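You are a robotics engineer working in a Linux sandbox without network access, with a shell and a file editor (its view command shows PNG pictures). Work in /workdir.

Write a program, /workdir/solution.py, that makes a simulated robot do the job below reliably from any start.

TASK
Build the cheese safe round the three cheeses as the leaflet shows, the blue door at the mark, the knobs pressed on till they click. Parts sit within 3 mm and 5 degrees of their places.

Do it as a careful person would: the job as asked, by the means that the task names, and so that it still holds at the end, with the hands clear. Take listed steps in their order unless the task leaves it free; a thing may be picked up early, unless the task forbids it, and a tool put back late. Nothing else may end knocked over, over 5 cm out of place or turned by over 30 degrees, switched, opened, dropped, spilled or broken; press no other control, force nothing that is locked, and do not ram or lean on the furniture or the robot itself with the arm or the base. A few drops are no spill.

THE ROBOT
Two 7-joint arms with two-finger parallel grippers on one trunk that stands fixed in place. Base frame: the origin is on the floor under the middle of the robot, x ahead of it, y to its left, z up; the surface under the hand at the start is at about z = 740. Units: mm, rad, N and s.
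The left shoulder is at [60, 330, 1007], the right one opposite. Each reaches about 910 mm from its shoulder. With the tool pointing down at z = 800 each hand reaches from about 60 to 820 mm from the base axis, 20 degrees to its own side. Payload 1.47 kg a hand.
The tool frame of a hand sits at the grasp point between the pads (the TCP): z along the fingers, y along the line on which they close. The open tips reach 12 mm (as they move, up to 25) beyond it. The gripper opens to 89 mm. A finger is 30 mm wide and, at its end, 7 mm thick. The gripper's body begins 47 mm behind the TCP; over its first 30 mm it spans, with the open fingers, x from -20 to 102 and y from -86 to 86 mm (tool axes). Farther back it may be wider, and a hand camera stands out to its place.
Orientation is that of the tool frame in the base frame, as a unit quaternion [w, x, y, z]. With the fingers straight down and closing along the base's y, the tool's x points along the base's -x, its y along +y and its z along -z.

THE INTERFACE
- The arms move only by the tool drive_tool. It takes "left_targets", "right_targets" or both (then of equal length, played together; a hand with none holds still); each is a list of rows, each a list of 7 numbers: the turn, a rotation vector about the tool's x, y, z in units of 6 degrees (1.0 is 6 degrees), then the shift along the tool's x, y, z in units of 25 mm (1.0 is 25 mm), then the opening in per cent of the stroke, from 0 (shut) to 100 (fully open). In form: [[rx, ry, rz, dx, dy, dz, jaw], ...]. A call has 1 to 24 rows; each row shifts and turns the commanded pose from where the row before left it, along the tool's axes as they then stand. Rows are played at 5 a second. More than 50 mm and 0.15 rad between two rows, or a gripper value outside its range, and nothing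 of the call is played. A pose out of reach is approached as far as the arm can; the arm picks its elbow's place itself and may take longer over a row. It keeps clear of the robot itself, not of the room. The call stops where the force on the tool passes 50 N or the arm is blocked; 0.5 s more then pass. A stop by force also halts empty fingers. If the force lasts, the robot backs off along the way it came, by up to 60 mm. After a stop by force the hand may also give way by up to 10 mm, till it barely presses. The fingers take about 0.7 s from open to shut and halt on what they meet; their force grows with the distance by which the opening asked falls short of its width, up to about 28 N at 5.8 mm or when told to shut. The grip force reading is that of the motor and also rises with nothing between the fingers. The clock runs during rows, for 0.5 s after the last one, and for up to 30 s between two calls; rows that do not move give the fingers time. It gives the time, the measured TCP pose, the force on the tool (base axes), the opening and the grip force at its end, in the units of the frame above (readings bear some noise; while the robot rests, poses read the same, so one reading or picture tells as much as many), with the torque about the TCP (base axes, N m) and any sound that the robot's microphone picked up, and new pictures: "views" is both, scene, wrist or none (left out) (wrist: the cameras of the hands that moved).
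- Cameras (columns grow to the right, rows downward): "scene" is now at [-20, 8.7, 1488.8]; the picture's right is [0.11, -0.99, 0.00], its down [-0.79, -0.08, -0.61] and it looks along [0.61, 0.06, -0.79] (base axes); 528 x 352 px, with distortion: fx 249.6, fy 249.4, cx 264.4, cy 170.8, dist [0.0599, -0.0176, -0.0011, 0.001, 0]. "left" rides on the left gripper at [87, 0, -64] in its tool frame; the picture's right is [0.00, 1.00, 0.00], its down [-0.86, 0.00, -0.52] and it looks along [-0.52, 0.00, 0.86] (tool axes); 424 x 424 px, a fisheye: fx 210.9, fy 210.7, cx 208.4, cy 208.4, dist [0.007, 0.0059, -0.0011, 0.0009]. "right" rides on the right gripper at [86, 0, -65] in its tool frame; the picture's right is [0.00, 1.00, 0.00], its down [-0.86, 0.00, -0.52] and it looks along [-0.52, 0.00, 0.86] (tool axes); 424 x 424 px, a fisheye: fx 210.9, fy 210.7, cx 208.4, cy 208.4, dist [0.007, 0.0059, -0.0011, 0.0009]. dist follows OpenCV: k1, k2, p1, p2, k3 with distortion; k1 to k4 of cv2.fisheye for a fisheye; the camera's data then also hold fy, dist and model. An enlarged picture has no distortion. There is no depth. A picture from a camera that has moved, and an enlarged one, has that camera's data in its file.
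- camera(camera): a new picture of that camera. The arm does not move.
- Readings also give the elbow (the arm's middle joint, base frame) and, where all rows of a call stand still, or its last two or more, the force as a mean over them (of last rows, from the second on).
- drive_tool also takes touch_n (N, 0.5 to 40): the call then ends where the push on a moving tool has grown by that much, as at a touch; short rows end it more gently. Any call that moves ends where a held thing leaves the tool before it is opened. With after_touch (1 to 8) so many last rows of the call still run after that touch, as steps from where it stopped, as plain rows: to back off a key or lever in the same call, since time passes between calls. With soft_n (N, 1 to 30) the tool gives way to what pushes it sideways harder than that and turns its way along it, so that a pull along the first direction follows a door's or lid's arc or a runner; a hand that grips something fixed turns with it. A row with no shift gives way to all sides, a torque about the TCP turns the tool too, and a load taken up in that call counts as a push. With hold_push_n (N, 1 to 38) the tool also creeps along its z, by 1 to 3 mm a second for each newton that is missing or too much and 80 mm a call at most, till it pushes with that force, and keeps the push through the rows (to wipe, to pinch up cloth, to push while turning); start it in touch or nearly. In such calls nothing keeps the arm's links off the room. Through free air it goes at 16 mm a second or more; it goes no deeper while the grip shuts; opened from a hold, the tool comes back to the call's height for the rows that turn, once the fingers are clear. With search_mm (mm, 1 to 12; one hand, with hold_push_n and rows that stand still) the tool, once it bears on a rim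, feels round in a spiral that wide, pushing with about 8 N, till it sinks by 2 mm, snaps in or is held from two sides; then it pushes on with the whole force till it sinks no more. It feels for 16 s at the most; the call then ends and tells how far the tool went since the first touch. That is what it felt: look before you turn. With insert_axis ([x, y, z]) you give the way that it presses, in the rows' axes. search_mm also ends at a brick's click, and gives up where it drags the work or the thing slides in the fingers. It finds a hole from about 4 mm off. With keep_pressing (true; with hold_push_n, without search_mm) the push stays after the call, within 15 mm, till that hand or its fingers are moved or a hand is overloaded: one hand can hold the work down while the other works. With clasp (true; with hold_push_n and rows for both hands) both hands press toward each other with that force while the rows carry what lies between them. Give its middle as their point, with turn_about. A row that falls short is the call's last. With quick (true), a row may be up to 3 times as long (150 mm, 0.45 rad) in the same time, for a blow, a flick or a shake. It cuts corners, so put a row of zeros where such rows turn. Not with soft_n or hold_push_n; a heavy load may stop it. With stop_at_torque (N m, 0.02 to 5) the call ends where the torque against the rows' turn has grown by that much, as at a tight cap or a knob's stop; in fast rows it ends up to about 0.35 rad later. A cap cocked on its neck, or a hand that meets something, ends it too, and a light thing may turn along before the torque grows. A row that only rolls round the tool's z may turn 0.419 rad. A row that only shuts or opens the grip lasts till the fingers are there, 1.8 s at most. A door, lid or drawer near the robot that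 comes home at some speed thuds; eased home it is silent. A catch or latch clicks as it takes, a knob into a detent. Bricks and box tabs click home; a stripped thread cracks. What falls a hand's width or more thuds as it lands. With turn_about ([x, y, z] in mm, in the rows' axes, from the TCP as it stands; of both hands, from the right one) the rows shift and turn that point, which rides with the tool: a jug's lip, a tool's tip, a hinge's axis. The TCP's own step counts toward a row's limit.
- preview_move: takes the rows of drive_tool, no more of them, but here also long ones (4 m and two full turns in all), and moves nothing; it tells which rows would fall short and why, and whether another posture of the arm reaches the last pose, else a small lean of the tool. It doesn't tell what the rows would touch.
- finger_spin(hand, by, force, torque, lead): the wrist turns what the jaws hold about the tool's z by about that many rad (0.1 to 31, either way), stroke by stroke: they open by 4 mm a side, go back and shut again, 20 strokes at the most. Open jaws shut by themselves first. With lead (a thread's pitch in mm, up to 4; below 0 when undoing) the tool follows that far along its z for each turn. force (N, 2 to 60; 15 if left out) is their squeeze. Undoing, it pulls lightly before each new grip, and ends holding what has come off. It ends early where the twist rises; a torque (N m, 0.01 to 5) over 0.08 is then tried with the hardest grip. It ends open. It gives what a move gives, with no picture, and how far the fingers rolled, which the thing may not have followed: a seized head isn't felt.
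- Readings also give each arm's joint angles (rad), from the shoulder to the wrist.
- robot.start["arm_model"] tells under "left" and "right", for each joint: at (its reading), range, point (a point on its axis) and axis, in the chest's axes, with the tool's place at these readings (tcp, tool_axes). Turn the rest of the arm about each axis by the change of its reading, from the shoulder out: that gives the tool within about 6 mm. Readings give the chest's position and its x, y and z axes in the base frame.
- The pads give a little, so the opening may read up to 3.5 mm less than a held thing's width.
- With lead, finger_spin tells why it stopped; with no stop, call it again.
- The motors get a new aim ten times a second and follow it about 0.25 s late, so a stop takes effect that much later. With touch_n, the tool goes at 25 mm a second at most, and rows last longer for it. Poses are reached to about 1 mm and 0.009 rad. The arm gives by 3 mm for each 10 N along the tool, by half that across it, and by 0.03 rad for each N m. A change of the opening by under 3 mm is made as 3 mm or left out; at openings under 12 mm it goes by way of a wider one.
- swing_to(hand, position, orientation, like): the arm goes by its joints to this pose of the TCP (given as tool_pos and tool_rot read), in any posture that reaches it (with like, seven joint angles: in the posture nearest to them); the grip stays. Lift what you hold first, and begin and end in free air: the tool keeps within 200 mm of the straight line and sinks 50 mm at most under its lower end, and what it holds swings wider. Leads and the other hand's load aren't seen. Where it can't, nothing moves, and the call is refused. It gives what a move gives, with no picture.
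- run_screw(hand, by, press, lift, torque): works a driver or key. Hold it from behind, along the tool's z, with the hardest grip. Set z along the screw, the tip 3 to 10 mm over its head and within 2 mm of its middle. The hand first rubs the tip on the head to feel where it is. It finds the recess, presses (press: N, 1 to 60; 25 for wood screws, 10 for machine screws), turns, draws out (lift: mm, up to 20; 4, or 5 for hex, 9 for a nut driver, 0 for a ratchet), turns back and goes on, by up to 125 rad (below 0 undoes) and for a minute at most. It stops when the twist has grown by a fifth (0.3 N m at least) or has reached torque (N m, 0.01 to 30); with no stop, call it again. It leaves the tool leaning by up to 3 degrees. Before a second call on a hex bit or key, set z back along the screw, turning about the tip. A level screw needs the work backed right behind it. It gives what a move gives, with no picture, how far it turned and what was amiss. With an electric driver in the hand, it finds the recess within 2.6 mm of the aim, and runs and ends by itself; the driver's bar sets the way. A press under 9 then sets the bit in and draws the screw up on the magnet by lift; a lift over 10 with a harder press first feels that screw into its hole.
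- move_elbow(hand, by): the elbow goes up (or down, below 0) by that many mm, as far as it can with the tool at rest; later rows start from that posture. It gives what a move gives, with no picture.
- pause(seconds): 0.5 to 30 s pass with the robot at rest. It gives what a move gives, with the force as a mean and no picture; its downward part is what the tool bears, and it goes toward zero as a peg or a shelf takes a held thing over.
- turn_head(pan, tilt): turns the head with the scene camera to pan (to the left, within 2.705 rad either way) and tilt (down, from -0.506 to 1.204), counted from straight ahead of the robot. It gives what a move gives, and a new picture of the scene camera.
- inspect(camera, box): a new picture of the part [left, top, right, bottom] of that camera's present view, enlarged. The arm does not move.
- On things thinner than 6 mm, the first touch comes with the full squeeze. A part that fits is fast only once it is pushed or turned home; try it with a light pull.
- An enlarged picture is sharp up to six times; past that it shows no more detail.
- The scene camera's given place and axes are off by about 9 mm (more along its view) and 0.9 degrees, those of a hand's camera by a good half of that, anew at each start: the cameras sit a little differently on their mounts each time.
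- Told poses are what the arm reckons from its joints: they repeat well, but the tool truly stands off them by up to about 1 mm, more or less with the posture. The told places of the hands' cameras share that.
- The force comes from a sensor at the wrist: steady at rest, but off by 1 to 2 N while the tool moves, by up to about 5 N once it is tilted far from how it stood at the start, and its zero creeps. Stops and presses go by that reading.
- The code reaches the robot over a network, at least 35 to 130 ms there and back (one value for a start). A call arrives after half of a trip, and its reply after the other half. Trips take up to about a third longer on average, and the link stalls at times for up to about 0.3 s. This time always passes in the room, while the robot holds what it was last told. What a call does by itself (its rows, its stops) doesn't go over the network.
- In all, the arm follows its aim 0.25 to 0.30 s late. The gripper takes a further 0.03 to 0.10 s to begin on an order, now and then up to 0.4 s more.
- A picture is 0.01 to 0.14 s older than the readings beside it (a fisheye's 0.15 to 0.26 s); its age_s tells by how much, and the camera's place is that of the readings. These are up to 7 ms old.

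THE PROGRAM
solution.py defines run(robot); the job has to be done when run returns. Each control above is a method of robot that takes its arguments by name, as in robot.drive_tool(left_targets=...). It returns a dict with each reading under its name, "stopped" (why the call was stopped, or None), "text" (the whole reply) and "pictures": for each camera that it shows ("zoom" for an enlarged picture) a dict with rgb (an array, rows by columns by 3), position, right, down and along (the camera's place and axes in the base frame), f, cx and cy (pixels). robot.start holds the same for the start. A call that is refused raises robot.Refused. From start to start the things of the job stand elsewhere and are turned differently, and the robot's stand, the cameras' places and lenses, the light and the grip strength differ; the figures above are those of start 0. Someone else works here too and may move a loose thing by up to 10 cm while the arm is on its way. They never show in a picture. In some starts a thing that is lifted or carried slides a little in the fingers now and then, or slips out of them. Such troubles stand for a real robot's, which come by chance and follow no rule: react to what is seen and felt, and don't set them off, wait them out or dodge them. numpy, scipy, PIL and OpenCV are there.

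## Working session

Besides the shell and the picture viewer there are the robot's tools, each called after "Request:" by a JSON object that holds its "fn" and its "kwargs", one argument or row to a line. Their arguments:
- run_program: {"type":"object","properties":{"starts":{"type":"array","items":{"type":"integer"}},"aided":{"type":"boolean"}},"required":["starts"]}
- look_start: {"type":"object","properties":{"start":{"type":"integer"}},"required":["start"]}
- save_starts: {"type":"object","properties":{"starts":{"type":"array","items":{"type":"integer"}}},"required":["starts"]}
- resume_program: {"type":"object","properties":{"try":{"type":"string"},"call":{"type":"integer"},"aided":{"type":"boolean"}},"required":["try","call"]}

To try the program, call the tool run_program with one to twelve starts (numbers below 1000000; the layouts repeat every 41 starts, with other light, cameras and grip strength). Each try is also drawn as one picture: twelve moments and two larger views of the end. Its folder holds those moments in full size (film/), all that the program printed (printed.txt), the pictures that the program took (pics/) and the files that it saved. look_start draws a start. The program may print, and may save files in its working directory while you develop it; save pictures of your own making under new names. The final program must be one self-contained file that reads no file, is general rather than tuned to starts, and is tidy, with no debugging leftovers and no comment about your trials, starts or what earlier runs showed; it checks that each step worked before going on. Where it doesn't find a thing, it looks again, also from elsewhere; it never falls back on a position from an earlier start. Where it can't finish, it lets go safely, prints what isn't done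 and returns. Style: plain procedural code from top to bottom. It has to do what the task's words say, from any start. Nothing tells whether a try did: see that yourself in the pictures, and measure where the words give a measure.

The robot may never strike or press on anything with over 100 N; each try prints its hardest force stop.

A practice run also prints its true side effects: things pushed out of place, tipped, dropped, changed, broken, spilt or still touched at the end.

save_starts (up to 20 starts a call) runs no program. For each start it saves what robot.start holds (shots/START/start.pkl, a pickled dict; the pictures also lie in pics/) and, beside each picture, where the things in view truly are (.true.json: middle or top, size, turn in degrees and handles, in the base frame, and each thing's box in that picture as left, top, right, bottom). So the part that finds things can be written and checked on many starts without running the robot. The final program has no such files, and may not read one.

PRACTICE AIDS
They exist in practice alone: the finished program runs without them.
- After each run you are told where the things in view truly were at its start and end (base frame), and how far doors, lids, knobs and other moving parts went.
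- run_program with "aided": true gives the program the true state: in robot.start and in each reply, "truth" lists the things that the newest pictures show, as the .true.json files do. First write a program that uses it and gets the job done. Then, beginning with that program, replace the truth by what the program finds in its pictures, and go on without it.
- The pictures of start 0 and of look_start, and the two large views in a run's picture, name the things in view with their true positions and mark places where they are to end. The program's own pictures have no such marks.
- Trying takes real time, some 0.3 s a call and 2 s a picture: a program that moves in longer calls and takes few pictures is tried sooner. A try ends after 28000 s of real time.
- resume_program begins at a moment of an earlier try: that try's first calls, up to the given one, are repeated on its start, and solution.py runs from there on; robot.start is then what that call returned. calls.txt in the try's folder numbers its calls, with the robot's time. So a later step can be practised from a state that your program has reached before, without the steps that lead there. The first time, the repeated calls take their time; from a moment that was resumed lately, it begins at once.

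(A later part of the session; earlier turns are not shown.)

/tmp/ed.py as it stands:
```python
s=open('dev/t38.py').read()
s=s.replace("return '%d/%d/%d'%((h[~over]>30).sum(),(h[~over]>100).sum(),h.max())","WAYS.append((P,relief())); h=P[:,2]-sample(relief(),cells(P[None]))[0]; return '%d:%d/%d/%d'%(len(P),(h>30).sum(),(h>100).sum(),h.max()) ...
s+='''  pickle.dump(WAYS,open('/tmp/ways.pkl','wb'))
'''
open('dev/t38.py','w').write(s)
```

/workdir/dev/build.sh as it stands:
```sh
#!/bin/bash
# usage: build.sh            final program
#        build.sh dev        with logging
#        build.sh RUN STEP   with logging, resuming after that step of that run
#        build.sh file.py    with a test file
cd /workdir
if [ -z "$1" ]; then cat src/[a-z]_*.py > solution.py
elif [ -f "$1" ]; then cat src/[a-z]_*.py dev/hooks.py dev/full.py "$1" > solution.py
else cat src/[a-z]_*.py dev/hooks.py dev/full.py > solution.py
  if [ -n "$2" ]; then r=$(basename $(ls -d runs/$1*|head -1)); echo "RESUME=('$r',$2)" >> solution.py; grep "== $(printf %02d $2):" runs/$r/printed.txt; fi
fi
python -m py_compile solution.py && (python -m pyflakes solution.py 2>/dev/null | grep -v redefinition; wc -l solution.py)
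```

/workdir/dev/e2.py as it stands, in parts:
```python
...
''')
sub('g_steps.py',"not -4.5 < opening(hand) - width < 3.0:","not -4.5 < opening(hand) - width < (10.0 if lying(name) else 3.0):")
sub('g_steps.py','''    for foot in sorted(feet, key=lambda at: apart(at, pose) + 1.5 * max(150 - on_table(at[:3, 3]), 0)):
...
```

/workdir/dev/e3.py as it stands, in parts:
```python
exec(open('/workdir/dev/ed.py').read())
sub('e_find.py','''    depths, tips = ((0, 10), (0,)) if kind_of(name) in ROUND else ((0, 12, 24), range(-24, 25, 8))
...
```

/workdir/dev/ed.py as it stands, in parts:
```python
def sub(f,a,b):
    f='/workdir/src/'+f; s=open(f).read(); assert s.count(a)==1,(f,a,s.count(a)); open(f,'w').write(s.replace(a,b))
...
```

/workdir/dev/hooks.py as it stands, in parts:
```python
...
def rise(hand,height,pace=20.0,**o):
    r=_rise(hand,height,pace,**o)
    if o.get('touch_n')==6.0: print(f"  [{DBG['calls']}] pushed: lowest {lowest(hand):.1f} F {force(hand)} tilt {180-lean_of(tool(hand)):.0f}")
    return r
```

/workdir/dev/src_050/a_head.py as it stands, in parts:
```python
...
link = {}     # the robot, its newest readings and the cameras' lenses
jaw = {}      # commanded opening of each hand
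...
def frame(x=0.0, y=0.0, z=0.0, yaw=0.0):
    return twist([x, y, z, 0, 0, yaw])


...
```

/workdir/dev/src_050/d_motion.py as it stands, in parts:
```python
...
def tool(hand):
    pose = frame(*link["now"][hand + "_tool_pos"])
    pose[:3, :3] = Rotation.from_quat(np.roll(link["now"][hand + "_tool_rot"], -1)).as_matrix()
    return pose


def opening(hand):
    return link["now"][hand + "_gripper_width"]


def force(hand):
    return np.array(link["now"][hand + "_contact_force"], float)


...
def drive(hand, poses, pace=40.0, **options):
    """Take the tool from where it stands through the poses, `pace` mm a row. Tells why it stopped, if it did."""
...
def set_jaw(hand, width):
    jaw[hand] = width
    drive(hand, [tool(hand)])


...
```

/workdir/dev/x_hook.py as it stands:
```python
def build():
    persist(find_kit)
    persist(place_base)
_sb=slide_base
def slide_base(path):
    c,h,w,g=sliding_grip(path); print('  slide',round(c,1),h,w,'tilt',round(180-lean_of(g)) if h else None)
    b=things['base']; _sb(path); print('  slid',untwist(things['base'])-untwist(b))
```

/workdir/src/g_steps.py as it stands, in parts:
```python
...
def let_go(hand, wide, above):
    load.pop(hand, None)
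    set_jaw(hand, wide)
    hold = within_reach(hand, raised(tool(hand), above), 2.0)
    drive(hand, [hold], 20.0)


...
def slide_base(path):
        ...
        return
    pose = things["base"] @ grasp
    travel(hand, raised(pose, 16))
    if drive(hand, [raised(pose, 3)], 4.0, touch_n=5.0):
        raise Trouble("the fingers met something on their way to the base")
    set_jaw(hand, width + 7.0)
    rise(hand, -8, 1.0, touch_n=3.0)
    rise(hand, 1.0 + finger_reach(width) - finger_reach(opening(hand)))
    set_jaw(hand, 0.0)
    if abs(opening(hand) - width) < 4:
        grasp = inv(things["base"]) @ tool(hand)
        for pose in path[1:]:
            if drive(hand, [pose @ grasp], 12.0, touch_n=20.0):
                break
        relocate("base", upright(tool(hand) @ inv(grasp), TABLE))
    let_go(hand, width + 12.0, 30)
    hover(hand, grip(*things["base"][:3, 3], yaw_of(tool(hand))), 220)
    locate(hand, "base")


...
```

Request:
{"fn": "run_program", "kwargs": {
  "starts": [75,34,9,0,50]
}}

```text
start 75: the program ran to its end; ended at 432 s after 288 calls; force stops 0; side effects: none; picture: runs/051_start75/film.png
truly, at the start (base frame, mm): cheese safe base middle [780.0, -2.0, 757.0], turned -77.0 degrees; small round cheese middle [564.0, -227.0, 758.0], turned 56.0 degrees; small round cheese middle [564.0, -319.0, 758.0], turned -74.0 degrees; small round cheese middle [650.0, -570.0, 758.0], turned -8.0 degrees; grooved post middle [554.0, 361.0, 831.0], turned -79.0 degrees; grooved post middle [565.0, 302.0, 831.0], turned -79.0 degrees; grooved post middle [577.0, 243.0, 831.0], turned 101.0 degrees; grooved post middle [588.0, 184.0, 831.0], turned 11.0 degrees; gauze panel middle [701.0, 254.0, 810.0], turned -65.0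 degrees; gauze panel middle [739.0, 272.0, 810.0], turned -65.0 degrees; gauze panel middle [777.0, 290.0, 810.0], turned -65.0 degrees; sliding door panel middle [817.0, 308.0, 829.0], turned -65.0 degrees; cheese safe roof middle [758.0, -338.0, 757.0], turned 103.0 degrees; post knob middle [569.0, 35.0, 750.0], turned -7.0 degrees; post knob middle [612.0, 31.0, 750.0], turned -105.0 degrees; post knob middle [601.0, -122.0, 750.0], turned -44.0 degrees
truly, at the end (base frame, mm): cheese safe base middle [600.0, 9.0, 757.0], turned 0.0 degrees; small round cheese middle [564.0, -227.0, 758.0], turned 56.0 degrees; small round cheese middle [564.0, -319.0, 758.0], turned -74.0 degrees; small round cheese middle [650.0, -570.0, 758.0], turned -8.0 degrees; grooved post middle [554.0, 361.0, 831.0], turned -79.0 degrees; grooved post middle [565.0, 302.0, 831.0], turned -79.0 degrees; grooved post middle [577.0, 243.0, 831.0], turned 101.0 degrees; grooved post middle [588.0, 184.0, 831.0], turned 11.0 degrees; gauze panel middle [701.0, 254.0, 810.0], turned -65.0 degrees; gauze panel middle [739.0, 272.0, 810.0], turned -65.0 degrees; gauze panel middle [777.0, 290.0, 810.0], turned -65.0 degrees; sliding door panel middle [817.0, 308.0, 829.0], turned -65.0 degrees; cheese safe roof middle [758.0, -338.0, 757.0], turned 103.0 degrees; post knob middle [590.0, -394.0, 750.0], turned -25.0 degrees; post knob middle [588.0, -169.0, 750.0], turned -69.0 degrees; post knob middle [600.0, -456.0, 750.0], turned -80.0 degrees
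...........................................................................................................................................................................................................................................................................................................................................................................................................................
.......................................................................................................................................................................................................................................................................................................................................................................................................................................................................................................................................................................................................................................................................................................................................................................................................................................................................................................................................................................................................................................
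.......................................................................................................................................................................................................................................................................................................................................................................................................................................................................................................................................................................................................................................................................................................................................................................................................................................................................................................................................................................................................................................
== end 431.7 real 650 fitted 0 troubles [(182, 'the base does not slide to its place')]

start 34: the program ran to its end; ended at 492 s after 334 calls; force stops 0; side effects: none; picture: runs/051_start34/film.png
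truly, at the start (base frame, mm): cheese safe base middle [780.0, -2.0, 757.0], turned -77.0 degrees; small round cheese middle [564.0, -227.0, 758.0], turned 56.0 degrees; small round cheese middle [564.0, -319.0, 758.0], turned -74.0 degrees; small round cheese middle [650.0, -570.0, 758.0], turned -8.0 degrees; grooved post middle [554.0, 361.0, 831.0], turned -79.0 degrees; grooved post middle [565.0, 302.0, 831.0], turned -79.0 degrees; grooved post middle [577.0, 243.0, 831.0], turned 101.0 degrees; grooved post middle [588.0, 184.0, 831.0], turned 11.0 degrees; gauze panel middle [701.0, 254.0, 810.0], turned -65.0 degrees; gauze panel middle [739.0, 272.0, 810.0], turned -65.0 degrees; gauze panel middle [777.0, 290.0, 810.0], turned -65.0 degrees; sliding door panel middle [817.0, 308.0, 829.0], turned -65.0 degrees; cheese safe roof middle [758.0, -338.0, 757.0], turned 103.0 degrees; post knob middle [569.0, 35.0, 750.0], turned -7.0 degrees; post knob middle [612.0, 31.0, 750.0], turned -105.0 degrees; post knob middle [601.0, -122.0, 750.0], turned -44.0 degrees
truly, at the end (base frame, mm): cheese safe base middle [599.0, 9.0, 757.0], turned -90.0 degrees; small round cheese middle [564.0, -227.0, 758.0], turned 56.0 degrees; small round cheese middle [564.0, -319.0, 758.0], turned -74.0 degrees; small round cheese middle [650.0, -570.0, 758.0], turned -8.0 degrees; grooved post middle [554.0, 361.0, 831.0], turned -79.0 degrees; grooved post middle [565.0, 302.0, 831.0], turned -79.0 degrees; grooved post middle [577.0, 243.0, 831.0], turned 101.0 degrees; grooved post middle [588.0, 184.0, 831.0], turned 11.0 degrees; gauze panel middle [701.0, 254.0, 810.0], turned -65.0 degrees; gauze panel middle [739.0, 272.0, 810.0], turned -65.0 degrees; gauze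 panel middle [777.0, 290.0, 810.0], turned -65.0 degrees; sliding door panel middle [817.0, 308.0, 829.0], turned -65.0 degrees; cheese safe roof middle [758.0, -338.0, 757.0], turned 103.0 degrees; post knob middle [600.0, -180.0, 750.0], turned 3.0 degrees; post knob middle [611.0, -493.0, 750.0], turned -104.0 degrees; post knob middle [600.0, -432.0, 750.0], turned -45.0 degrees
...........................................................................................................................................................................................................................................................................................................................................................................................................................
.......................................................................................................................................................................................................................................................................................................................................................................................................................................................................................................................................................................................................................................................................................................................................................................................................................................................................................................................................................................................................................................
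.......................................................................................................................................................................................................................................................................................................................................................................................................................................................................................................................................................................................................................................................................................................................................................................................................................................................................................................................................................................................................................................
== end 491.6 real 714 fitted 0 troubles [(184, 'the base does not slide to its place')]

start 9: the program ran to its end; ended at 320 s after 196 calls; force stops 0; side effects: none; picture: runs/051_start9/film.png
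truly, at the start (base frame, mm): cheese safe base middle [733.0, -3.0, 757.0], turned 41.0 degrees; small round cheese middle [462.0, -101.0, 758.0], turned -40.0 degrees; small round cheese middle [541.0, -326.0, 758.0], turned -147.0 degrees; small round cheese middle [654.0, -511.0, 758.0], turned -124.0 degrees; grooved post middle [561.0, 382.0, 831.0], turned -96.0 degrees; grooved post middle [554.0, 323.0, 831.0], turned -96.0 degrees; grooved post middle [547.0, 263.0, 831.0], turned 84.0 degrees; grooved post middle [540.0, 203.0, 831.0], turned -6.0 degrees; gauze panel middle [656.0, 321.0, 810.0], turned -108.0 degrees; gauze panel middle [696.0, 308.0, 810.0], turned -108.0 degrees; gauze panel middle [736.0, 295.0, 810.0], turned -108.0 degrees; sliding door panel middle [778.0, 281.0, 829.0], turned -108.0 degrees; cheese safe roof middle [729.0, -335.0, 757.0], turned -5.0 degrees; post knob middle [493.0, -36.0, 750.0], turned -147.0 degrees; post knob middle [512.0, 132.0, 750.0], turned 36.0 degrees; post knob middle [554.0, 39.0, 750.0], turned 16.0 degrees
truly, at the end (base frame, mm): cheese safe base middle [581.0, 30.0, 757.0], turned 90.0 degrees; small round cheese middle [540.0, -408.0, 758.0], turned -10.0 degrees; small round cheese middle [541.0, -326.0, 758.0], turned -147.0 degrees; small round cheese middle [654.0, -511.0, 758.0], turned -124.0 degrees; grooved post middle [561.0, 382.0, 831.0], turned -96.0 degrees; grooved post middle [554.0, 323.0, 831.0], turned -96.0 degrees; grooved post middle [547.0, 263.0, 831.0], turned 84.0 degrees; grooved post middle [540.0, 203.0, 831.0], turned -6.0 degrees; gauze panel middle [656.0, 321.0, 810.0], turned -108.0 degrees; gauze panel middle [696.0, 308.0, 810.0], turned -108.0 degrees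; gauze panel middle [736.0, 295.0, 810.0], turned -108.0 degrees; sliding door panel middle [778.0, 281.0, 829.0], turned -108.0 degrees; cheese safe roof middle [729.0, -335.0, 757.0], turned -5.0 degrees; post knob middle [600.0, -168.0, 750.0], turned -146.0 degrees; post knob middle [563.0, -492.0, 750.0], turned -37.0 degrees; post knob middle [551.0, -180.0, 750.0], turned -27.0 degrees
......................................................................................................................................................................................................................................................................................................................................................................................................................................................................
.......................................................................................................................................................................................................................................................................................................................................................................................................................................................................................................................................................................................................................................................................................................................................................................................................................................................................................................................................................................................................................................
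.......................................................................................................................................................................................................................................................................................................................................................................................................................................................................................................................................................................................................................................................................................................................................................................................................................................................................................................................................................................................................................................
== end 320.1 real 493 fitted 0 troubles None

start 0: the program ran to its end; ended at 300 s after 182 calls; force stops 0; side effects: none; picture: runs/051_start0/film.png
truly, at the start (base frame, mm): cheese safe base middle [722.0, -12.0, 757.0], turned 105.0 degrees; small round cheese middle [464.0, -150.0, 758.0], turned 167.0 degrees; small round cheese middle [502.0, -291.0, 758.0], turned -84.0 degrees; small round cheese middle [472.0, -370.0, 758.0], turned -168.0 degrees; grooved post middle [523.0, 276.0, 831.0], turned -91.0 degrees; grooved post middle [522.0, 216.0, 831.0], turned -91.0 degrees; grooved post middle [521.0, 156.0, 831.0], turned 89.0 degrees; grooved post middle [520.0, 96.0, 831.0], turned -1.0 degrees; gauze panel middle [688.0, 324.0, 810.0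], turned -127.0 degrees; gauze panel middle [722.0, 299.0, 810.0], turned -127.0 degrees; gauze panel middle [755.0, 273.0, 810.0], turned -127.0 degrees; sliding door panel middle [790.0, 247.0, 829.0], turned -127.0 degrees; cheese safe roof middle [755.0, -371.0, 757.0], turned -164.0 degrees; post knob middle [538.0, -17.0, 750.0], turned 158.0 degrees; post knob middle [433.0, 140.0, 750.0], turned 163.0 degrees; post knob middle [539.0, -70.0, 750.0], turned 62.0 degrees
truly, at the end (base frame, mm): cheese safe base middle [531.0, -59.0, 757.0], turned 90.0 degrees; small round cheese middle [489.0, -213.0, 758.0], turned 165.0 degrees; small round cheese middle [502.0, -291.0, 758.0], turned -84.0 degrees; small round cheese middle [472.0, -370.0, 758.0], turned -168.0 degrees; grooved post middle [523.0, 276.0, 831.0], turned -91.0 degrees; grooved post middle [522.0, 216.0, 831.0], turned -91.0 degrees; grooved post middle [521.0, 156.0, 831.0], turned 89.0 degrees; grooved post middle [520.0, 96.0, 831.0], turned -1.0 degrees; gauze panel middle [688.0, 324.0, 810.0], turned -127.0 degrees; gauze panel middle [722.0, 299.0, 810.0], turned -127.0 degrees; gauze panel middle [755.0, 273.0, 810.0], turned -127.0 degrees; sliding door panel middle [790.0, 247.0, 829.0], turned -127.0 degrees; cheese safe roof middle [755.0, -371.0, 757.0], turned -164.0 degrees; post knob middle [566.0, -383.0, 750.0], turned 164.0 degrees; post knob middle [433.0, 140.0, 750.0], turned 163.0 degrees; post knob middle [565.0, -251.0, 750.0], turned 68.0 degrees
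...........................................................................................................................................................................................................................................................................................................................................................................................................................
.......................................................................................................................................................................................................................................................................................................................................................................................................................................................................................................................................................................................................................................................................................................................................................................................................................................................................................................................................................................................................................................
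.......................................................................................................................................................................................................................................................................................................................................................................................................................................................................................................................................................................................................................................................................................................................................................................................................................................................................................................................................................................................................................................
== end 299.5 real 462 fitted 0 troubles [(31, 'the cheese slipped out of the fingers')]

start 50: the program ran to its end; ended at 336 s after 196 calls; force stops 0; side effects: none; picture: runs/051_start50/film.png
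truly, at the start (base frame, mm): cheese safe base middle [733.0, -3.0, 757.0], turned 41.0 degrees; small round cheese middle [462.0, -101.0, 758.0], turned -40.0 degrees; small round cheese middle [541.0, -326.0, 758.0], turned -147.0 degrees; small round cheese middle [654.0, -511.0, 758.0], turned -124.0 degrees; grooved post middle [561.0, 382.0, 831.0], turned -96.0 degrees; grooved post middle [554.0, 323.0, 831.0], turned -96.0 degrees; grooved post middle [547.0, 263.0, 831.0], turned 84.0 degrees; grooved post middle [540.0, 203.0, 831.0], turned -6.0 degrees; gauze panel middle [656.0, 321.0, 810.0], turned -108.0 degrees; gauze panel middle [696.0, 308.0, 810.0], turned -108.0 degrees; gauze panel middle [736.0, 295.0, 810.0], turned -108.0 degrees; sliding door panel middle [778.0, 281.0, 829.0], turned -108.0 degrees; cheese safe roof middle [729.0, -335.0, 757.0], turned -5.0 degrees; post knob middle [493.0, -36.0, 750.0], turned -147.0 degrees; post knob middle [512.0, 132.0, 750.0], turned 36.0 degrees; post knob middle [554.0, 39.0, 750.0], turned 16.0 degrees
truly, at the end (base frame, mm): cheese safe base middle [581.0, 30.0, 757.0], turned 89.0 degrees; small round cheese middle [552.0, -407.0, 758.0], turned -100.0 degrees; small round cheese middle [541.0, -326.0, 758.0], turned -147.0 degrees; small round cheese middle [654.0, -511.0, 758.0], turned -124.0 degrees; grooved post middle [561.0, 382.0, 831.0], turned -96.0 degrees; grooved post middle [554.0, 323.0, 831.0], turned -96.0 degrees; grooved post middle [547.0, 263.0, 831.0], turned 84.0 degrees; grooved post middle [540.0, 203.0, 831.0], turned -6.0 degrees; gauze panel middle [656.0, 321.0, 810.0], turned -108.0 degrees; gauze panel middle [696.0, 308.0, 810.0], turned -108.0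 degrees; gauze panel middle [736.0, 295.0, 810.0], turned -108.0 degrees; sliding door panel middle [778.0, 281.0, 829.0], turned -108.0 degrees; cheese safe roof middle [729.0, -335.0, 757.0], turned -5.0 degrees; post knob middle [552.0, -252.0, 750.0], turned -152.0 degrees; post knob middle [599.0, -168.0, 750.0], turned -30.0 degrees; post knob middle [564.0, -493.0, 750.0], turned 17.0 degrees
......................................................................................................................................................................................................................................................................................................................................................................................................................................................................
.......................................................................................................................................................................................................................................................................................................................................................................................................................................................................................................................................................................................................................................................................................................................................................................................................................................................................................................................................................................................................................................
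.......................................................................................................................................................................................................................................................................................................................................................................................................................................................................................................................................................................................................................................................................................................................................................................................................................................................................................................................................................................................................................................
== end 336.3 real 518 fitted 0 troubles None
```

```bash
cd /workdir && for s in 75 34 9 0; do echo "--- $s"; grep -v "fit#" runs/051_start$s/printed.txt | grep -v '^\.\.\.' | sed -n '/step 02/,$p' | grep -E "slid|site|set_jaw.*'(left|right)', (0|7|12)\.0|TROUBLE|stopped" | grep -v "hand#" | cut -c1-190; done
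```

```text
--- 75
  site [600.  10.] from [781.18  -2.27] turn 77 strain [32.41] ['knob 1', 'knob 3', 'knob 4']
  slide 8.4 right 0 tilt 22
  [60] set_jaw t=119.3 ['right', 7.0] ->  pos [737.4  24.1 802. ] F [-0.4  0.5  0.4] w 6.4 g 0.0 
  [63] set_jaw t=123.0 ['right', 0.0] ->  pos [737.4  24.4 799.7] F [-0.4  0.3  0.2] w 0.0 g 20.3 
  [69] set_jaw t=131.8 ['right', 12.0] ->  pos [660.3  30.7 798.9] F [-0.5  0.6  0.3] w 12.0 g 0.1 
  slid [-4.66  0.3   0.    0.    0.   -0.12]
  site [600.  10.] from [776.53  -1.97] turn 77 strain [32.41] ['knob 3']
  slide 8.4 right 0 tilt 22
  [81] set_jaw t=149.7 ['right', 7.0] ->  pos [731.3  24.  800.2] F [-0.1  0.7  0. ] w 8.0 g 0.2 
  [84] set_jaw t=153.0 ['right', 0.0] ->  pos [731.1  23.6 799.3] F [-0.2  0.6 -0.2] w 0.0 g 23.2 
  [90] set_jaw t=160.0 ['right', 12.0] ->  pos [657.3  29.8 798.5] F [-0.5  0.6 -0.2] w 12.0 g 0.1 
  slid [-2.41 -0.25  0.    0.    0.    0.08]
  site [600.  10.] from [774.12  -2.22] turn 77 strain [32.41] ['knob 3']
  slide 8.4 right 0 tilt 22
  [102] set_jaw t=178.0 ['right', 7.0] ->  pos [726.8  23.5 799.5] F [-0.4  0.8  0.2] w 6.0 g 0.1 
  [105] set_jaw t=181.2 ['right', 0.0] ->  pos [726.8  23.6 800.4] F [-0.1  0.8  0.1] w 0.0 g 22.0 
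  [111] set_jaw t=187.8 ['right', 12.0] ->  pos [655.9  29.3 800.3] F [-0.2  0.6  0.2] w 12.0 g 0.1 
  slid [-3.85 -0.25  0.    0.    0.    0.32]
  site [600.  10.] from [770.27  -2.47] turn 77 strain [32.41] ['knob 3']
  slide 8.4 right 0 tilt 22
  [123] set_jaw t=205.7 ['right', 7.0] ->  pos [724.5  24.  801.5] F [-0.9  0.6  0.2] w 8.0 g 0.1 
  [126] set_jaw t=209.4 ['right', 0.0] ->  pos [724.4  24.5 799.6] F [-0.6  0.7  0.4] w 0.0 g 22.6 
  [132] set_jaw t=216.5 ['right', 12.0] ->  pos [653.6  29.7 799.6] F [-0.7 -1.3  3.8] w 12.0 g 0.1 
  slid [-6.    2.92  0.    0.    0.    2.86]
  site [600.  10.] from [764.27   0.45] turn 74 strain [32.41] ['knob 3']
  slide 7.9 right 0 tilt 12
  [144] set_jaw t=235.3 ['right', 7.0] ->  pos [722.   24.6 800.5] F [-0.5  0.3  0.4] w 8.0 g 0.1 
  [147] set_jaw t=239.0 ['right', 0.0] ->  pos [722.2  24.6 798.2] F [-0.6  0.7  0.2] w 0.0 g 23.1 
  [154] set_jaw t=247.3 ['right', 12.0] ->  pos [635.8  27.6 796.3] F [-1.4 -1.   2.6] w 11.6 g 0.2 
  slid [-9.25  0.03  0.    0.    0.    0.44]
  site [600.  10.] from [755.02   0.48] turn 73 strain [32.41] ['knob 3']
  slide 7.0 right 0 tilt 12
  [166] set_jaw t=264.2 ['right', 7.0] ->  pos [710.7  23.9 801.2] F [-0.2  0.8  0.1] w 8.0 g 0.0 
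  [169] set_jaw t=267.7 ['right', 0.0] ->  pos [711.   24.2 798. ] F [-0.4  0.6  0.3] w 0.0 g 23.0 
  [176] set_jaw t=275.5 ['right', 12.0] ->  pos [632.1  28.9 796.5] F [-1.  -0.4  5.6] w 11.6 g 0.0 
  slid [-4.67 -0.4   0.    0.    0.   -0.28]
!! [182] t=282.1 TROUBLE ('the base does not slide to its place',) in place_base < persist < persist < build < run < run
  site [600.  10.] from [750.35   0.08] turn 74 strain [32.41] ['knob 3']
  slide 6.9 right 0 tilt 12
  [197] set_jaw t=307.6 ['right', 7.0] ->  pos [705.3  24.5 799.9] F [-0.6  0.2  0. ] w 8.0 g 0.1 
  [200] set_jaw t=311.1 ['right', 0.0] ->  pos [704.8  23.6 798.2] F [-0.4  0.5  0.2] w 0.0 g 22.5 
  [207] set_jaw t=319.1 ['right', 12.0] ->  pos [630.   27.8 798.1] F [-1.9  1.4  2.4] w 11.6 g 0.0 
  slid [-10.12  -0.45   0.     0.     0.     0.25]
  site [600.  10.] from [740.23  -0.37] turn 73 strain [32.41] ['knob 3']
  slide 6.8 right 0 tilt 12
  [219] set_jaw t=337.4 ['right', 7.0] ->  pos [694.9  23.7 800. ] F [-0.4  0.8  0.3] w 8.0 g 0.1 
  [222] set_jaw t=340.7 ['right', 0.0] ->  pos [695.2  24.2 798.5] F [-0.3  1.1  0.6] w 0.0 g 23.1 
  [230] set_jaw t=350.7 ['right', 12.0] ->  pos [614.6  29.  798.1] F [-0.1  0.9  0.2] w 12.0 g 0.0 
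  slid [-3.23  1.5   0.    0.    0.    2.87]
  site [600.  10.] from [737.     1.13] turn 70 strain [32.41] ['knob 3']
  slide 6.5 right 0 tilt 12
  [242] set_jaw t=369.2 ['right', 7.0] ->  pos [690.2  25.9 799.7] F [-0.3  0.8  0.2] w 8.0 g 0.0 
  [245] set_jaw t=372.6 ['right', 0.0] ->  pos [690.3  25.4 798.4] F [-0.6  0.9  0.1] w 0.0 g 22.0 
  [253] set_jaw t=381.7 ['right', 12.0] ->  pos [611.6  30.  797.8] F [-0.1 -0.4  1.9] w 11.6 g 0.1 
  slid [-5.49 -0.64  0.    0.    0.    0.31]
  site [600.  10.] from [731.51   0.49] turn 70 strain [32.41] ['knob 3']
  slide 2.8 right 27 tilt 0
  [268] set_jaw t=405.6 ['right', 0.0] ->  pos [702.2  -9.1 796.2] F [2.2 1.9 0.2] w 25.2 g 28.0 
  slid [-130.95    8.21    0.      0.      0.     70.18]
== end 431.7 real 650 fitted 0 troubles [(182, 'the base does not slide to its place')]
--- 34
  site [600.  10.] from [780.76  -0.97] turn -13 strain [34.45] ['knob 1', 'knob 3', 'knob 4']
  slide 8.3 right 0 tilt 22
  [61] set_jaw t=124.4 ['right', 7.0] ->  pos [736.5  24.4 800.5] F [0.1 0.6 0.2] w 6.5 g 0.1 
  [64] set_jaw t=127.7 ['right', 0.0] ->  pos [736.5  24.4 798.7] F [0.2 0.3 0. ] w 0.0 g 22.4 
  [70] set_jaw t=134.6 ['right', 12.0] ->  pos [660.7  29.9 798. ] F [0.1 0.  0. ] w 12.0 g 0.0 
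  slid [-3.24  1.14  0.    0.    0.   -0.23]
  site [600.  10.] from [777.52   0.17] turn -13 strain [34.45] []
  slide 8.3 right 0 tilt 22
  [82] set_jaw t=152.6 ['right', 7.0] ->  pos [732.5  25.1 802.5] F [ 0.2 -0.2  0.1] w 8.1 g 0.0 
  [85] set_jaw t=156.4 ['right', 0.0] ->  pos [732.5  25.4 798.7] F [0.5 0.  0.2] w 0.0 g 23.1 
  [91] set_jaw t=163.3 ['right', 12.0] ->  pos [658.9  31.3 798. ] F [-1.3 -1.   1.7] w 11.7 g 0.1 
  slid [-3.86  1.41  0.    0.    0.    0.12]
  site [600.  10.] from [773.67   1.59] turn -13 strain [34.45] []
  slide 8.3 right 0 tilt 22
  [103] set_jaw t=181.3 ['right', 7.0] ->  pos [729.   25.7 801.6] F [0.2 0.3 0.3] w 8.1 g 0.1 
  [106] set_jaw t=185.0 ['right', 0.0] ->  pos [728.8  25.6 798.7] F [0.1 0.2 0.1] w 0.0 g 23.3 
  [112] set_jaw t=191.8 ['right', 12.0] ->  pos [656.3  31.8 798.8] F [0.1 0.5 2.1] w 12.0 g 0.0 
  slid [-3.96  0.88  0.    0.    0.    2.85]
  site [600.  10.] from [769.71   2.47] turn -16 strain [34.45] []
  slide 8.2 right 0 tilt 22
  [124] set_jaw t=209.6 ['right', 7.0] ->  pos [724.4  26.1 802.7] F [0.2 0.1 0.1] w 8.1 g 0.1 
  [127] set_jaw t=213.4 ['right', 0.0] ->  pos [724.5  26.  798.7] F [0.3 0.3 0.4] w 0.0 g 22.0 
  [134] set_jaw t=222.8 ['right', 12.0] ->  pos [638.3  31.1 798.3] F [-0.1  0.2  0.4] w 12.0 g 0.1 
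  slid [-4.53  0.88  0.    0.    0.   -0.15]
  site [600.  10.] from [765.18   3.35] turn -16 strain [34.45] []
  slide 8.2 right 0 tilt 22
  [146] set_jaw t=242.2 ['right', 7.0] ->  pos [720.4  26.7 800.8] F [0.  0.1 0. ] w 8.1 g 0.2 
  [149] set_jaw t=245.8 ['right', 0.0] ->  pos [720.2  27.  798.7] F [-0.2 -0.2 -0.3] w 0.0 g 23.0 
  [156] set_jaw t=253.5 ['right', 12.0] ->  pos [636.4  32.4 799.7] F [0.2 0.3 0.1] w 12.0 g 0.1 
  slid [-1.6   0.9   0.    0.    0.    0.11]
  site [600.  10.] from [763.58   4.25] turn -16 strain [34.45] []
  slide 8.1 right 0 tilt 12
  [168] set_jaw t=270.9 ['right', 7.0] ->  pos [719.5  28.4 800.9] F [-0.4  0.3  0.2] w 8.1 g 0.1 
  [171] set_jaw t=274.7 ['right', 0.0] ->  pos [719.5  28.4 797.6] F [ 0.4 -0.1 -0.1] w 0.0 g 22.7 
  [178] set_jaw t=282.6 ['right', 12.0] ->  pos [636.9  33.1 795.8] F [-0.1 -0.2 -0.1] w 12.0 g 0.0 
  slid [-5.24  0.23  0.    0.    0.    0.31]
!! [184] t=289.0 TROUBLE ('the base does not slide to its place',) in place_base < persist < persist < build < run < run
  site [600.  10.] from [758.34   4.48] turn 74 strain [32.46] []
  slide 7.7 right 0 tilt 12
  [199] set_jaw t=318.2 ['right', 7.0] ->  pos [714.6  28.9 800. ] F [-0.2  0.   0.1] w 8.1 g 0.0 
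  [202] set_jaw t=321.8 ['right', 0.0] ->  pos [714.6  28.8 797.4] F [0.  0.6 0.2] w 0.0 g 22.6 
  [209] set_jaw t=329.4 ['right', 12.0] ->  pos [633.9  32.  795.5] F [ 0.7 -1.2  3. ] w 11.7 g 0.1 
  slid [-5.75  1.53  0.    0.    0.   -0.29]
  site [600.  10.] from [752.59   6.01] turn -16 strain [34.45] []
  slide 7.3 right 0 tilt 12
  [221] set_jaw t=347.8 ['right', 7.0] ->  pos [708.8  28.4 799.5] F [0.2 0.1 0. ] w 8.1 g 0.1 
  [224] set_jaw t=351.3 ['right', 0.0] ->  pos [708.8  28.7 797.3] F [0.2 0.1 0.3] w 0.0 g 22.8 
  [231] set_jaw t=359.4 ['right', 12.0] ->  pos [629.8  33.2 796.4] F [-0.3 -1.   3.2] w 12.0 g 0.1 
  slid [-6.95  2.17  0.    0.    0.    0.05]
  site [600.  10.] from [745.64   8.18] turn -16 strain [34.45] []
  slide 6.9 right 0 tilt 12
  [243] set_jaw t=376.6 ['right', 7.0] ->  pos [701.2  31.3 800.7] F [0.2 0.3 0.2] w 8.1 g 0.1 
  [246] set_jaw t=380.2 ['right', 0.0] ->  pos [701.4  31.6 797.5] F [-0.3  0.   0.6] w 0.0 g 22.9 
  [254] set_jaw t=388.9 ['right', 12.0] ->  pos [616.1  36.  795.4] F [ 0.2 -0.2 -0.2] w 12.0 g 0.1 
  slid [-5.48 -1.27  0.    0.    0.    0.02]
  site [600.  10.] from [740.16   6.91] turn -16 strain [34.45] []
  slide 6.9 right 0 tilt 12
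  [266] set_jaw t=405.8 ['right', 7.0] ->  pos [696.6  31.  801. ] F [ 0.1  0.2 -0.1] w 8.1 g 0.1 
  [269] set_jaw t=409.5 ['right', 0.0] ->  pos [696.5  31.3 797.6] F [0.4 0.6 0.6] w 0.0 g 22.9 
  [277] set_jaw t=418.1 ['right', 12.0] ->  pos [614.7  34.6 795.7] F [0.6 0.2 1.4] w 12.0 g 0.1 
  slid [-6.2   2.43  0.    0.    0.    2.88]
  site [600.  10.] from [733.96   9.34] turn -19 strain [34.45] []
  slide 6.8 right 0 tilt 12
  [289] set_jaw t=436.5 ['right', 7.0] ->  pos [687.9  31.6 799.8] F [0.  0.5 0.1] w 8.1 g 0.1 
  [292] set_jaw t=440.0 ['right', 0.0] ->  pos [687.9  31.6 797.5] F [0.  0.1 0.1] w 0.0 g 22.3 
  [300] set_jaw t=448.3 ['right', 12.0] ->  pos [606.8  33.9 795.1] F [-2.1  1.   2.7] w 11.7 g 0.1 
  slid [-5.78  0.52  0.    0.    0.    0.13]
  site [600.  10.] from [728.18   9.86] turn -19 strain [34.45] []
  slide 3.0 right 27 tilt 0
  [315] set_jaw t=468.9 ['right', 0.0] ->  pos [699.4  -2.  796.2] F [ 0.2 -0.9  0.2] w 24.7 g 28.0 
  slid [-128.8    -0.31    0.     -0.     -0.    -19.14]
== end 491.6 real 714 fitted 0 troubles [(184, 'the base does not slide to its place')]
--- 9
  site [600.  10.] from [732.62  -3.59] turn 34 strain [22.08] ['knob 1', 'knob 2', 'knob 3', 'knob 4']
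  slide 6.5 right 0 tilt 12
  [72] set_jaw t=145.4 ['right', 7.0] ->  pos [709.3  19.4 800.7] F [ 0.1  0.2 -0.1] w 6.5 g 0.1 
  [75] set_jaw t=149.1 ['right', 0.0] ->  pos [709.3  19.1 798.6] F [ 0.1  0.2 -0.1] w 0.0 g 20.4 
  [83] set_jaw t=157.4 ['right', 12.0] ->  pos [632.4  27.  799.2] F [ 0.1  0.2 -0.2] w 11.9 g 0.0 
  slid [-1.84  2.05  0.    0.    0.   -0.14]
  site [580.  30.] from [730.78  -1.54] turn 49 strain [21.32] ['cheese 3']
  [95] set_jaw t=178.0 ['right', 0.0] ->  pos [ 461.6 -100.6  768.6] F [-0.2  0.4  0. ] w 49.3 g 28.3 
  slide 6.4 right 0 tilt 12
  [106] set_jaw t=200.0 ['right', 7.0] ->  pos [704.9  19.8 800.1] F [ 0.   0.3 -0.1] w 7.5 g 0.1 
  [109] set_jaw t=203.6 ['right', 0.0] ->  pos [704.9  19.1 798. ] F [-0.1  0.1 -0.2] w 0.0 g 23.3 
  [116] set_jaw t=212.2 ['right', 12.0] ->  pos [629.8  36.  797.8] F [ 0.5 -1.   2.2] w 11.6 g 0.0 
  slid [-6.51  0.58  0.    0.    0.    0.32]
  site [580.  30.] from [724.27  -0.96] turn 49 strain [21.32] []
  slide 6.4 right 0 tilt 12
  [128] set_jaw t=231.0 ['right', 7.0] ->  pos [699.5  21.6 799.7] F [-0.1  0.3 -0.1] w 8.2 g 0.0 
  [131] set_jaw t=234.7 ['right', 0.0] ->  pos [699.3  21.8 797.8] F [-0.1  0.4  0. ] w 0.0 g 22.8 
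  [138] set_jaw t=243.2 ['right', 12.0] ->  pos [626.5  37.7 798.1] F [ 0.6 -0.7  1.8] w 11.9 g 0.4 
  slid [-3.91  2.62  0.    0.    0.   -0.01]
  site [580.  30.] from [720.36   1.66] turn 49 strain [21.32] []
  slide 6.4 right 0 tilt 12
  [150] set_jaw t=260.3 ['right', 7.0] ->  pos [695.5  21.7 800.4] F [-0.4  0.3 -0.1] w 8.2 g 0.0 
  [153] set_jaw t=264.1 ['right', 0.0] ->  pos [695.7  21.7 798.1] F [-0.2  0.2 -0.2] w 0.0 g 22.3 
  [161] set_jaw t=273.1 ['right', 12.0] ->  pos [612.1  44.1 797.9] F [-0.9  1.2  2.5] w 11.6 g 0.0 
  slid [-8.55 -1.23  0.    0.    0.    2.75]
  site [580.  30.] from [711.81   0.43] turn 46 strain [21.32] []
  slide 2.5 right 27 tilt 0
  [176] set_jaw t=295.4 ['right', 0.0] ->  pos [698.2 -11.2 796.4] F [ 1.3  2.2 -0.1] w 27.2 g 27.9 
  slid [-131.61   29.26    0.      0.      0.     45.61]
--- 0
  site [530. -70.] from [721.86 -12.04] turn -15 strain [12.85] ['cheese 3', 'knob 1', 'knob 2', 'knob 4']
  [27] set_jaw t=66.7 ['right', 0.0] ->  pos [ 464.5 -150.7  769.3] F [0.1 0.2 0.5] w 49.2 g 27.5 
  [29] drive_tool t=69.8 stopped=stopped in row 6 (right hand): the held thing left the tool; the commanded pose is now the measured one ['heard: thud']
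!! [31] t=72.3 TROUBLE ('the cheese slipped out of the fingers',) in check_load < drive < travel < hover < set_down < place_base
  site [530. -70.] from [721.86 -12.04] turn -15 strain [12.85] ['knob 1', 'knob 2', 'knob 4']
  slide 4.5 right 0 tilt 0
  [80] set_jaw t=159.5 ['right', 7.0] ->  pos [691.7 -19.3 799.2] F [ 0.3  0.1 -0.1] w 6.0 g 0.0 
  [83] set_jaw t=163.2 ['right', 0.0] ->  pos [691.7 -19.1 795.4] F [ 0.1  0.2 -0.1] w 0.0 g 22.6 
  [88] set_jaw t=170.1 ['right', 12.0] ->  pos [628.  -50.2 794.7] F [ 0.3 -1.1  1.7] w 11.6 g 0.0 
  slid [-1.37 -1.24  0.    0.    0.   -0.34]
  site [530. -70.] from [720.48 -13.28] turn -15 strain [12.85] ['knob 4']
  slide 4.4 right 0 tilt 0
  [100] set_jaw t=187.3 ['right', 7.0] ->  pos [689.9 -21.  798.9] F [0.  0.2 0. ] w 8.0 g 0.1 
  [103] set_jaw t=191.3 ['right', 0.0] ->  pos [689.7 -21.  794.6] F [0.4 0.2 0. ] w 0.0 g 22.6 
  [108] set_jaw t=198.3 ['right', 12.0] ->  pos [628.5 -50.5 794.9] F [ 1.4 -0.5  1.9] w 11.6 g 0.1 
  slid [-4.56 -2.55  0.    0.    0.   -0.4 ]
  site [530. -70.] from [715.92 -15.83] turn -14 strain [12.85] ['knob 4']
  slide 3.8 right 0 tilt 0
  [120] set_jaw t=215.3 ['right', 7.0] ->  pos [688.  -22.5 798.4] F [0.4 0.3 0.1] w 8.0 g 0.1 
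  [123] set_jaw t=219.3 ['right', 0.0] ->  pos [687.7 -22.6 794.8] F [0.1 0.3 0. ] w 0.0 g 22.5 
  [129] set_jaw t=227.6 ['right', 12.0] ->  pos [607.1 -54.6 794.9] F [0.5 1.  1. ] w 11.6 g 0.0 
  slid [-2.77  0.98  0.    0.    0.   -0.53]
  site [530. -70.] from [713.16 -14.85] turn -14 strain [12.85] ['knob 4']
  slide 3.7 right 0 tilt 0
  [141] set_jaw t=244.7 ['right', 7.0] ->  pos [685.7 -25.6 798.7] F [0.2 0.2 0.2] w 8.0 g 0.0 
  [144] set_jaw t=248.8 ['right', 0.0] ->  pos [685.6 -25.2 794.7] F [ 0.4  0.4 -0.2] w 0.0 g 22.2 
  [150] set_jaw t=257.4 ['right', 12.0] ->  pos [607.9 -53.9 795.1] F [2.3 2.4 0.8] w 11.6 g 0.0 
  slid [-66.06 -27.74   0.     0.     0.     1.04]
  site [530. -60.] from [647.1  -42.59] turn -15 strain [11.8] []
  slide 0.0 right 27 tilt 0
  [163] set_jaw t=275.6 ['right', 0.0] ->  pos [676.3 -34.7 795.5] F [-2.8 -1.8  0.7] w 25.2 g 28.6 
  slid [-116.15  -16.82    0.      0.      0.    -14.73]
```

```bash
cd /workdir && sed -n 58,72p runs/051_start75/calls.txt | cut -c1-220; cat > dev/x_h2.py <<'EOF'
def run(robot):
    link.update({"robot": robot, "now": dict(robot.start), "heard": "", "at work": "right", "bound for": (None, None)})
    jaw['right']=0.0; h='right'
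    def st(l): print(l,tool(h)[:3,3],force(h),opening(h))
    st('start')
    rise(h,-9.0,3.0); st('pressed')
    p=tool(h)
    for k in range(1,14):
        r=drive(h,[frame(-6*k,0.4*k)@p],6.0); st(f'{k} {r}')
    set_jaw(h,0.0); rise(h,30)
EOF
dev/build.sh dev/x_h2.py
```

```text
58 117.2 s drive_tool
59 118.3 s drive_tool
60 119.3 s drive_tool
61 121.3 s drive_tool
62 122.1 s drive_tool
63 123.0 s drive_tool
64 124.4 s drive_tool
65 125.7 s drive_tool
66 126.9 s drive_tool
67 128.8 s drive_tool
68 130.8 s drive_tool
69 131.8 s drive_tool
70 132.7 s drive_tool
71 135.1 s drive_tool
72 136.2 s pause
2107 solution.py
```

Request:
{"fn": "resume_program", "kwargs": {
  "try": "051_start75",
  "call": 63
}}

```text
start 75: the program ran to its end; ended at 138 s after 16 calls; force stops 0; side effects: none; picture: runs/052_start75/film.png
truly, at the start (base frame, mm): cheese safe base middle [780.0, -2.0, 757.0], turned -77.0 degrees; small round cheese middle [564.0, -227.0, 758.0], turned 56.0 degrees; small round cheese middle [564.0, -319.0, 758.0], turned -74.0 degrees; small round cheese middle [650.0, -570.0, 758.0], turned -8.0 degrees; grooved post middle [554.0, 361.0, 831.0], turned -79.0 degrees; grooved post middle [565.0, 302.0, 831.0], turned -79.0 degrees; grooved post middle [577.0, 243.0, 831.0], turned 101.0 degrees; grooved post middle [588.0, 184.0, 831.0], turned 11.0 degrees; gauze panel middle [701.0, 254.0, 810.0], turned -65.0 degrees; gauze panel middle [739.0, 272.0, 810.0], turned -65.0 degrees; gauze panel middle [777.0, 290.0, 810.0], turned -65.0 degrees; sliding door panel middle [817.0, 308.0, 829.0], turned -65.0 degrees; cheese safe roof middle [758.0, -338.0, 757.0], turned 103.0 degrees; post knob middle [569.0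, 35.0, 750.0], turned -7.0 degrees; post knob middle [612.0, 31.0, 750.0], turned -105.0 degrees; post knob middle [601.0, -122.0, 750.0], turned -44.0 degrees
truly, at the end (base frame, mm): cheese safe base middle [720.0, 15.0, 757.0], turned -64.0 degrees; small round cheese middle [564.0, -227.0, 758.0], turned 56.0 degrees; small round cheese middle [564.0, -319.0, 758.0], turned -74.0 degrees; small round cheese middle [650.0, -570.0, 758.0], turned -8.0 degrees; grooved post middle [554.0, 361.0, 831.0], turned -79.0 degrees; grooved post middle [565.0, 302.0, 831.0], turned -79.0 degrees; grooved post middle [577.0, 243.0, 831.0], turned 101.0 degrees; grooved post middle [588.0, 184.0, 831.0], turned 11.0 degrees; gauze panel middle [701.0, 254.0, 810.0], turned -65.0 degrees; gauze panel middle [739.0, 272.0, 810.0], turned -65.0 degrees; gauze panel middle [777.0, 290.0, 810.0], turned -65.0 degrees; sliding door panel middle [817.0, 308.0, 829.0], turned -65.0 degrees; cheese safe roof middle [758.0, -338.0, 757.0], turned 103.0 degrees; post knob middle [590.0, -394.0, 750.0], turned -25.0 degrees; post knob middle [588.0, -169.0, 750.0], turned -69.0 degrees; post knob middle [600.0, -456.0, 750.0], turned -80.0 degrees
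start [737.3  24.4 799.6] [-0.4  0.3  0.2] 0.0
pressed [738.2  24.9 798.8] [-4.1 -2.   8.8] 0.0
1 None [735.2  24.5 799. ] [2.6 0.6 7.3] 0.0
2 None [727.2  24.3 799. ] [ 4.1 -0.3  7.3] 0.0
3 None [721.3  25.6 798.7] [7.1 0.7 6. ] 0.0
4 None [713.5  28.7 798.8] [6.7 2.6 6.3] 0.0
5 None [706.9  28.  798.8] [5.8 3.7 5.8] 0.0
6 None [702.4  27.  798.9] [5.6 3.2 6.9] 0.0
7 None [697.5  26.2 798.7] [7.3 2.6 6. ] 0.0
8 None [691.2  26.5 799. ] [7.8 0.8 6.2] 0.0
9 None [681.3  30.8 798.6] [3.2 0.9 8. ] 0.0
10 None [677.5  30.4 798.8] [3.  1.8 6.7] 0.0
11 None [672.6  28.8 798.8] [4.2 2.7 7.6] 0.0
12 None [666.8  29.  798.8] [3.7 1.  6.5] 0.0
13 None [662.3  28.6 799. ] [ 6.5 -0.1  6. ] 0.0
  [15] set_jaw t=137.3 ['right', 0.0] ->  pos [662.3  28.6 799. ] F [ 6.5 -0.1  5.9] w 0.0 g 22.0
```

```bash
cd /workdir && cat > /tmp/e.py <<'EOF'
exec(open('/workdir/dev/ed.py').read())
sub('g_steps.py','''    set_jaw(hand, 0.0)
    if abs(opening(hand) - width) < 4:
''','''    set_jaw(hand, 0.0)
    if width == 0:
        rise(hand, -11.0, 3.0)   # a hook has to bear on the base, or it would ride over the ring
    if abs(opening(hand) - width) < 4:
''')
sub('g_steps.py','''    let_go(hand, width + 12.0, 30)
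''','''    let_go(hand, width + 12.0 * (width > 0), 45)
''')
EOF
python /tmp/e.py && dev/build.sh dev/x_hook.py
```

```text
2106 solution.py
```

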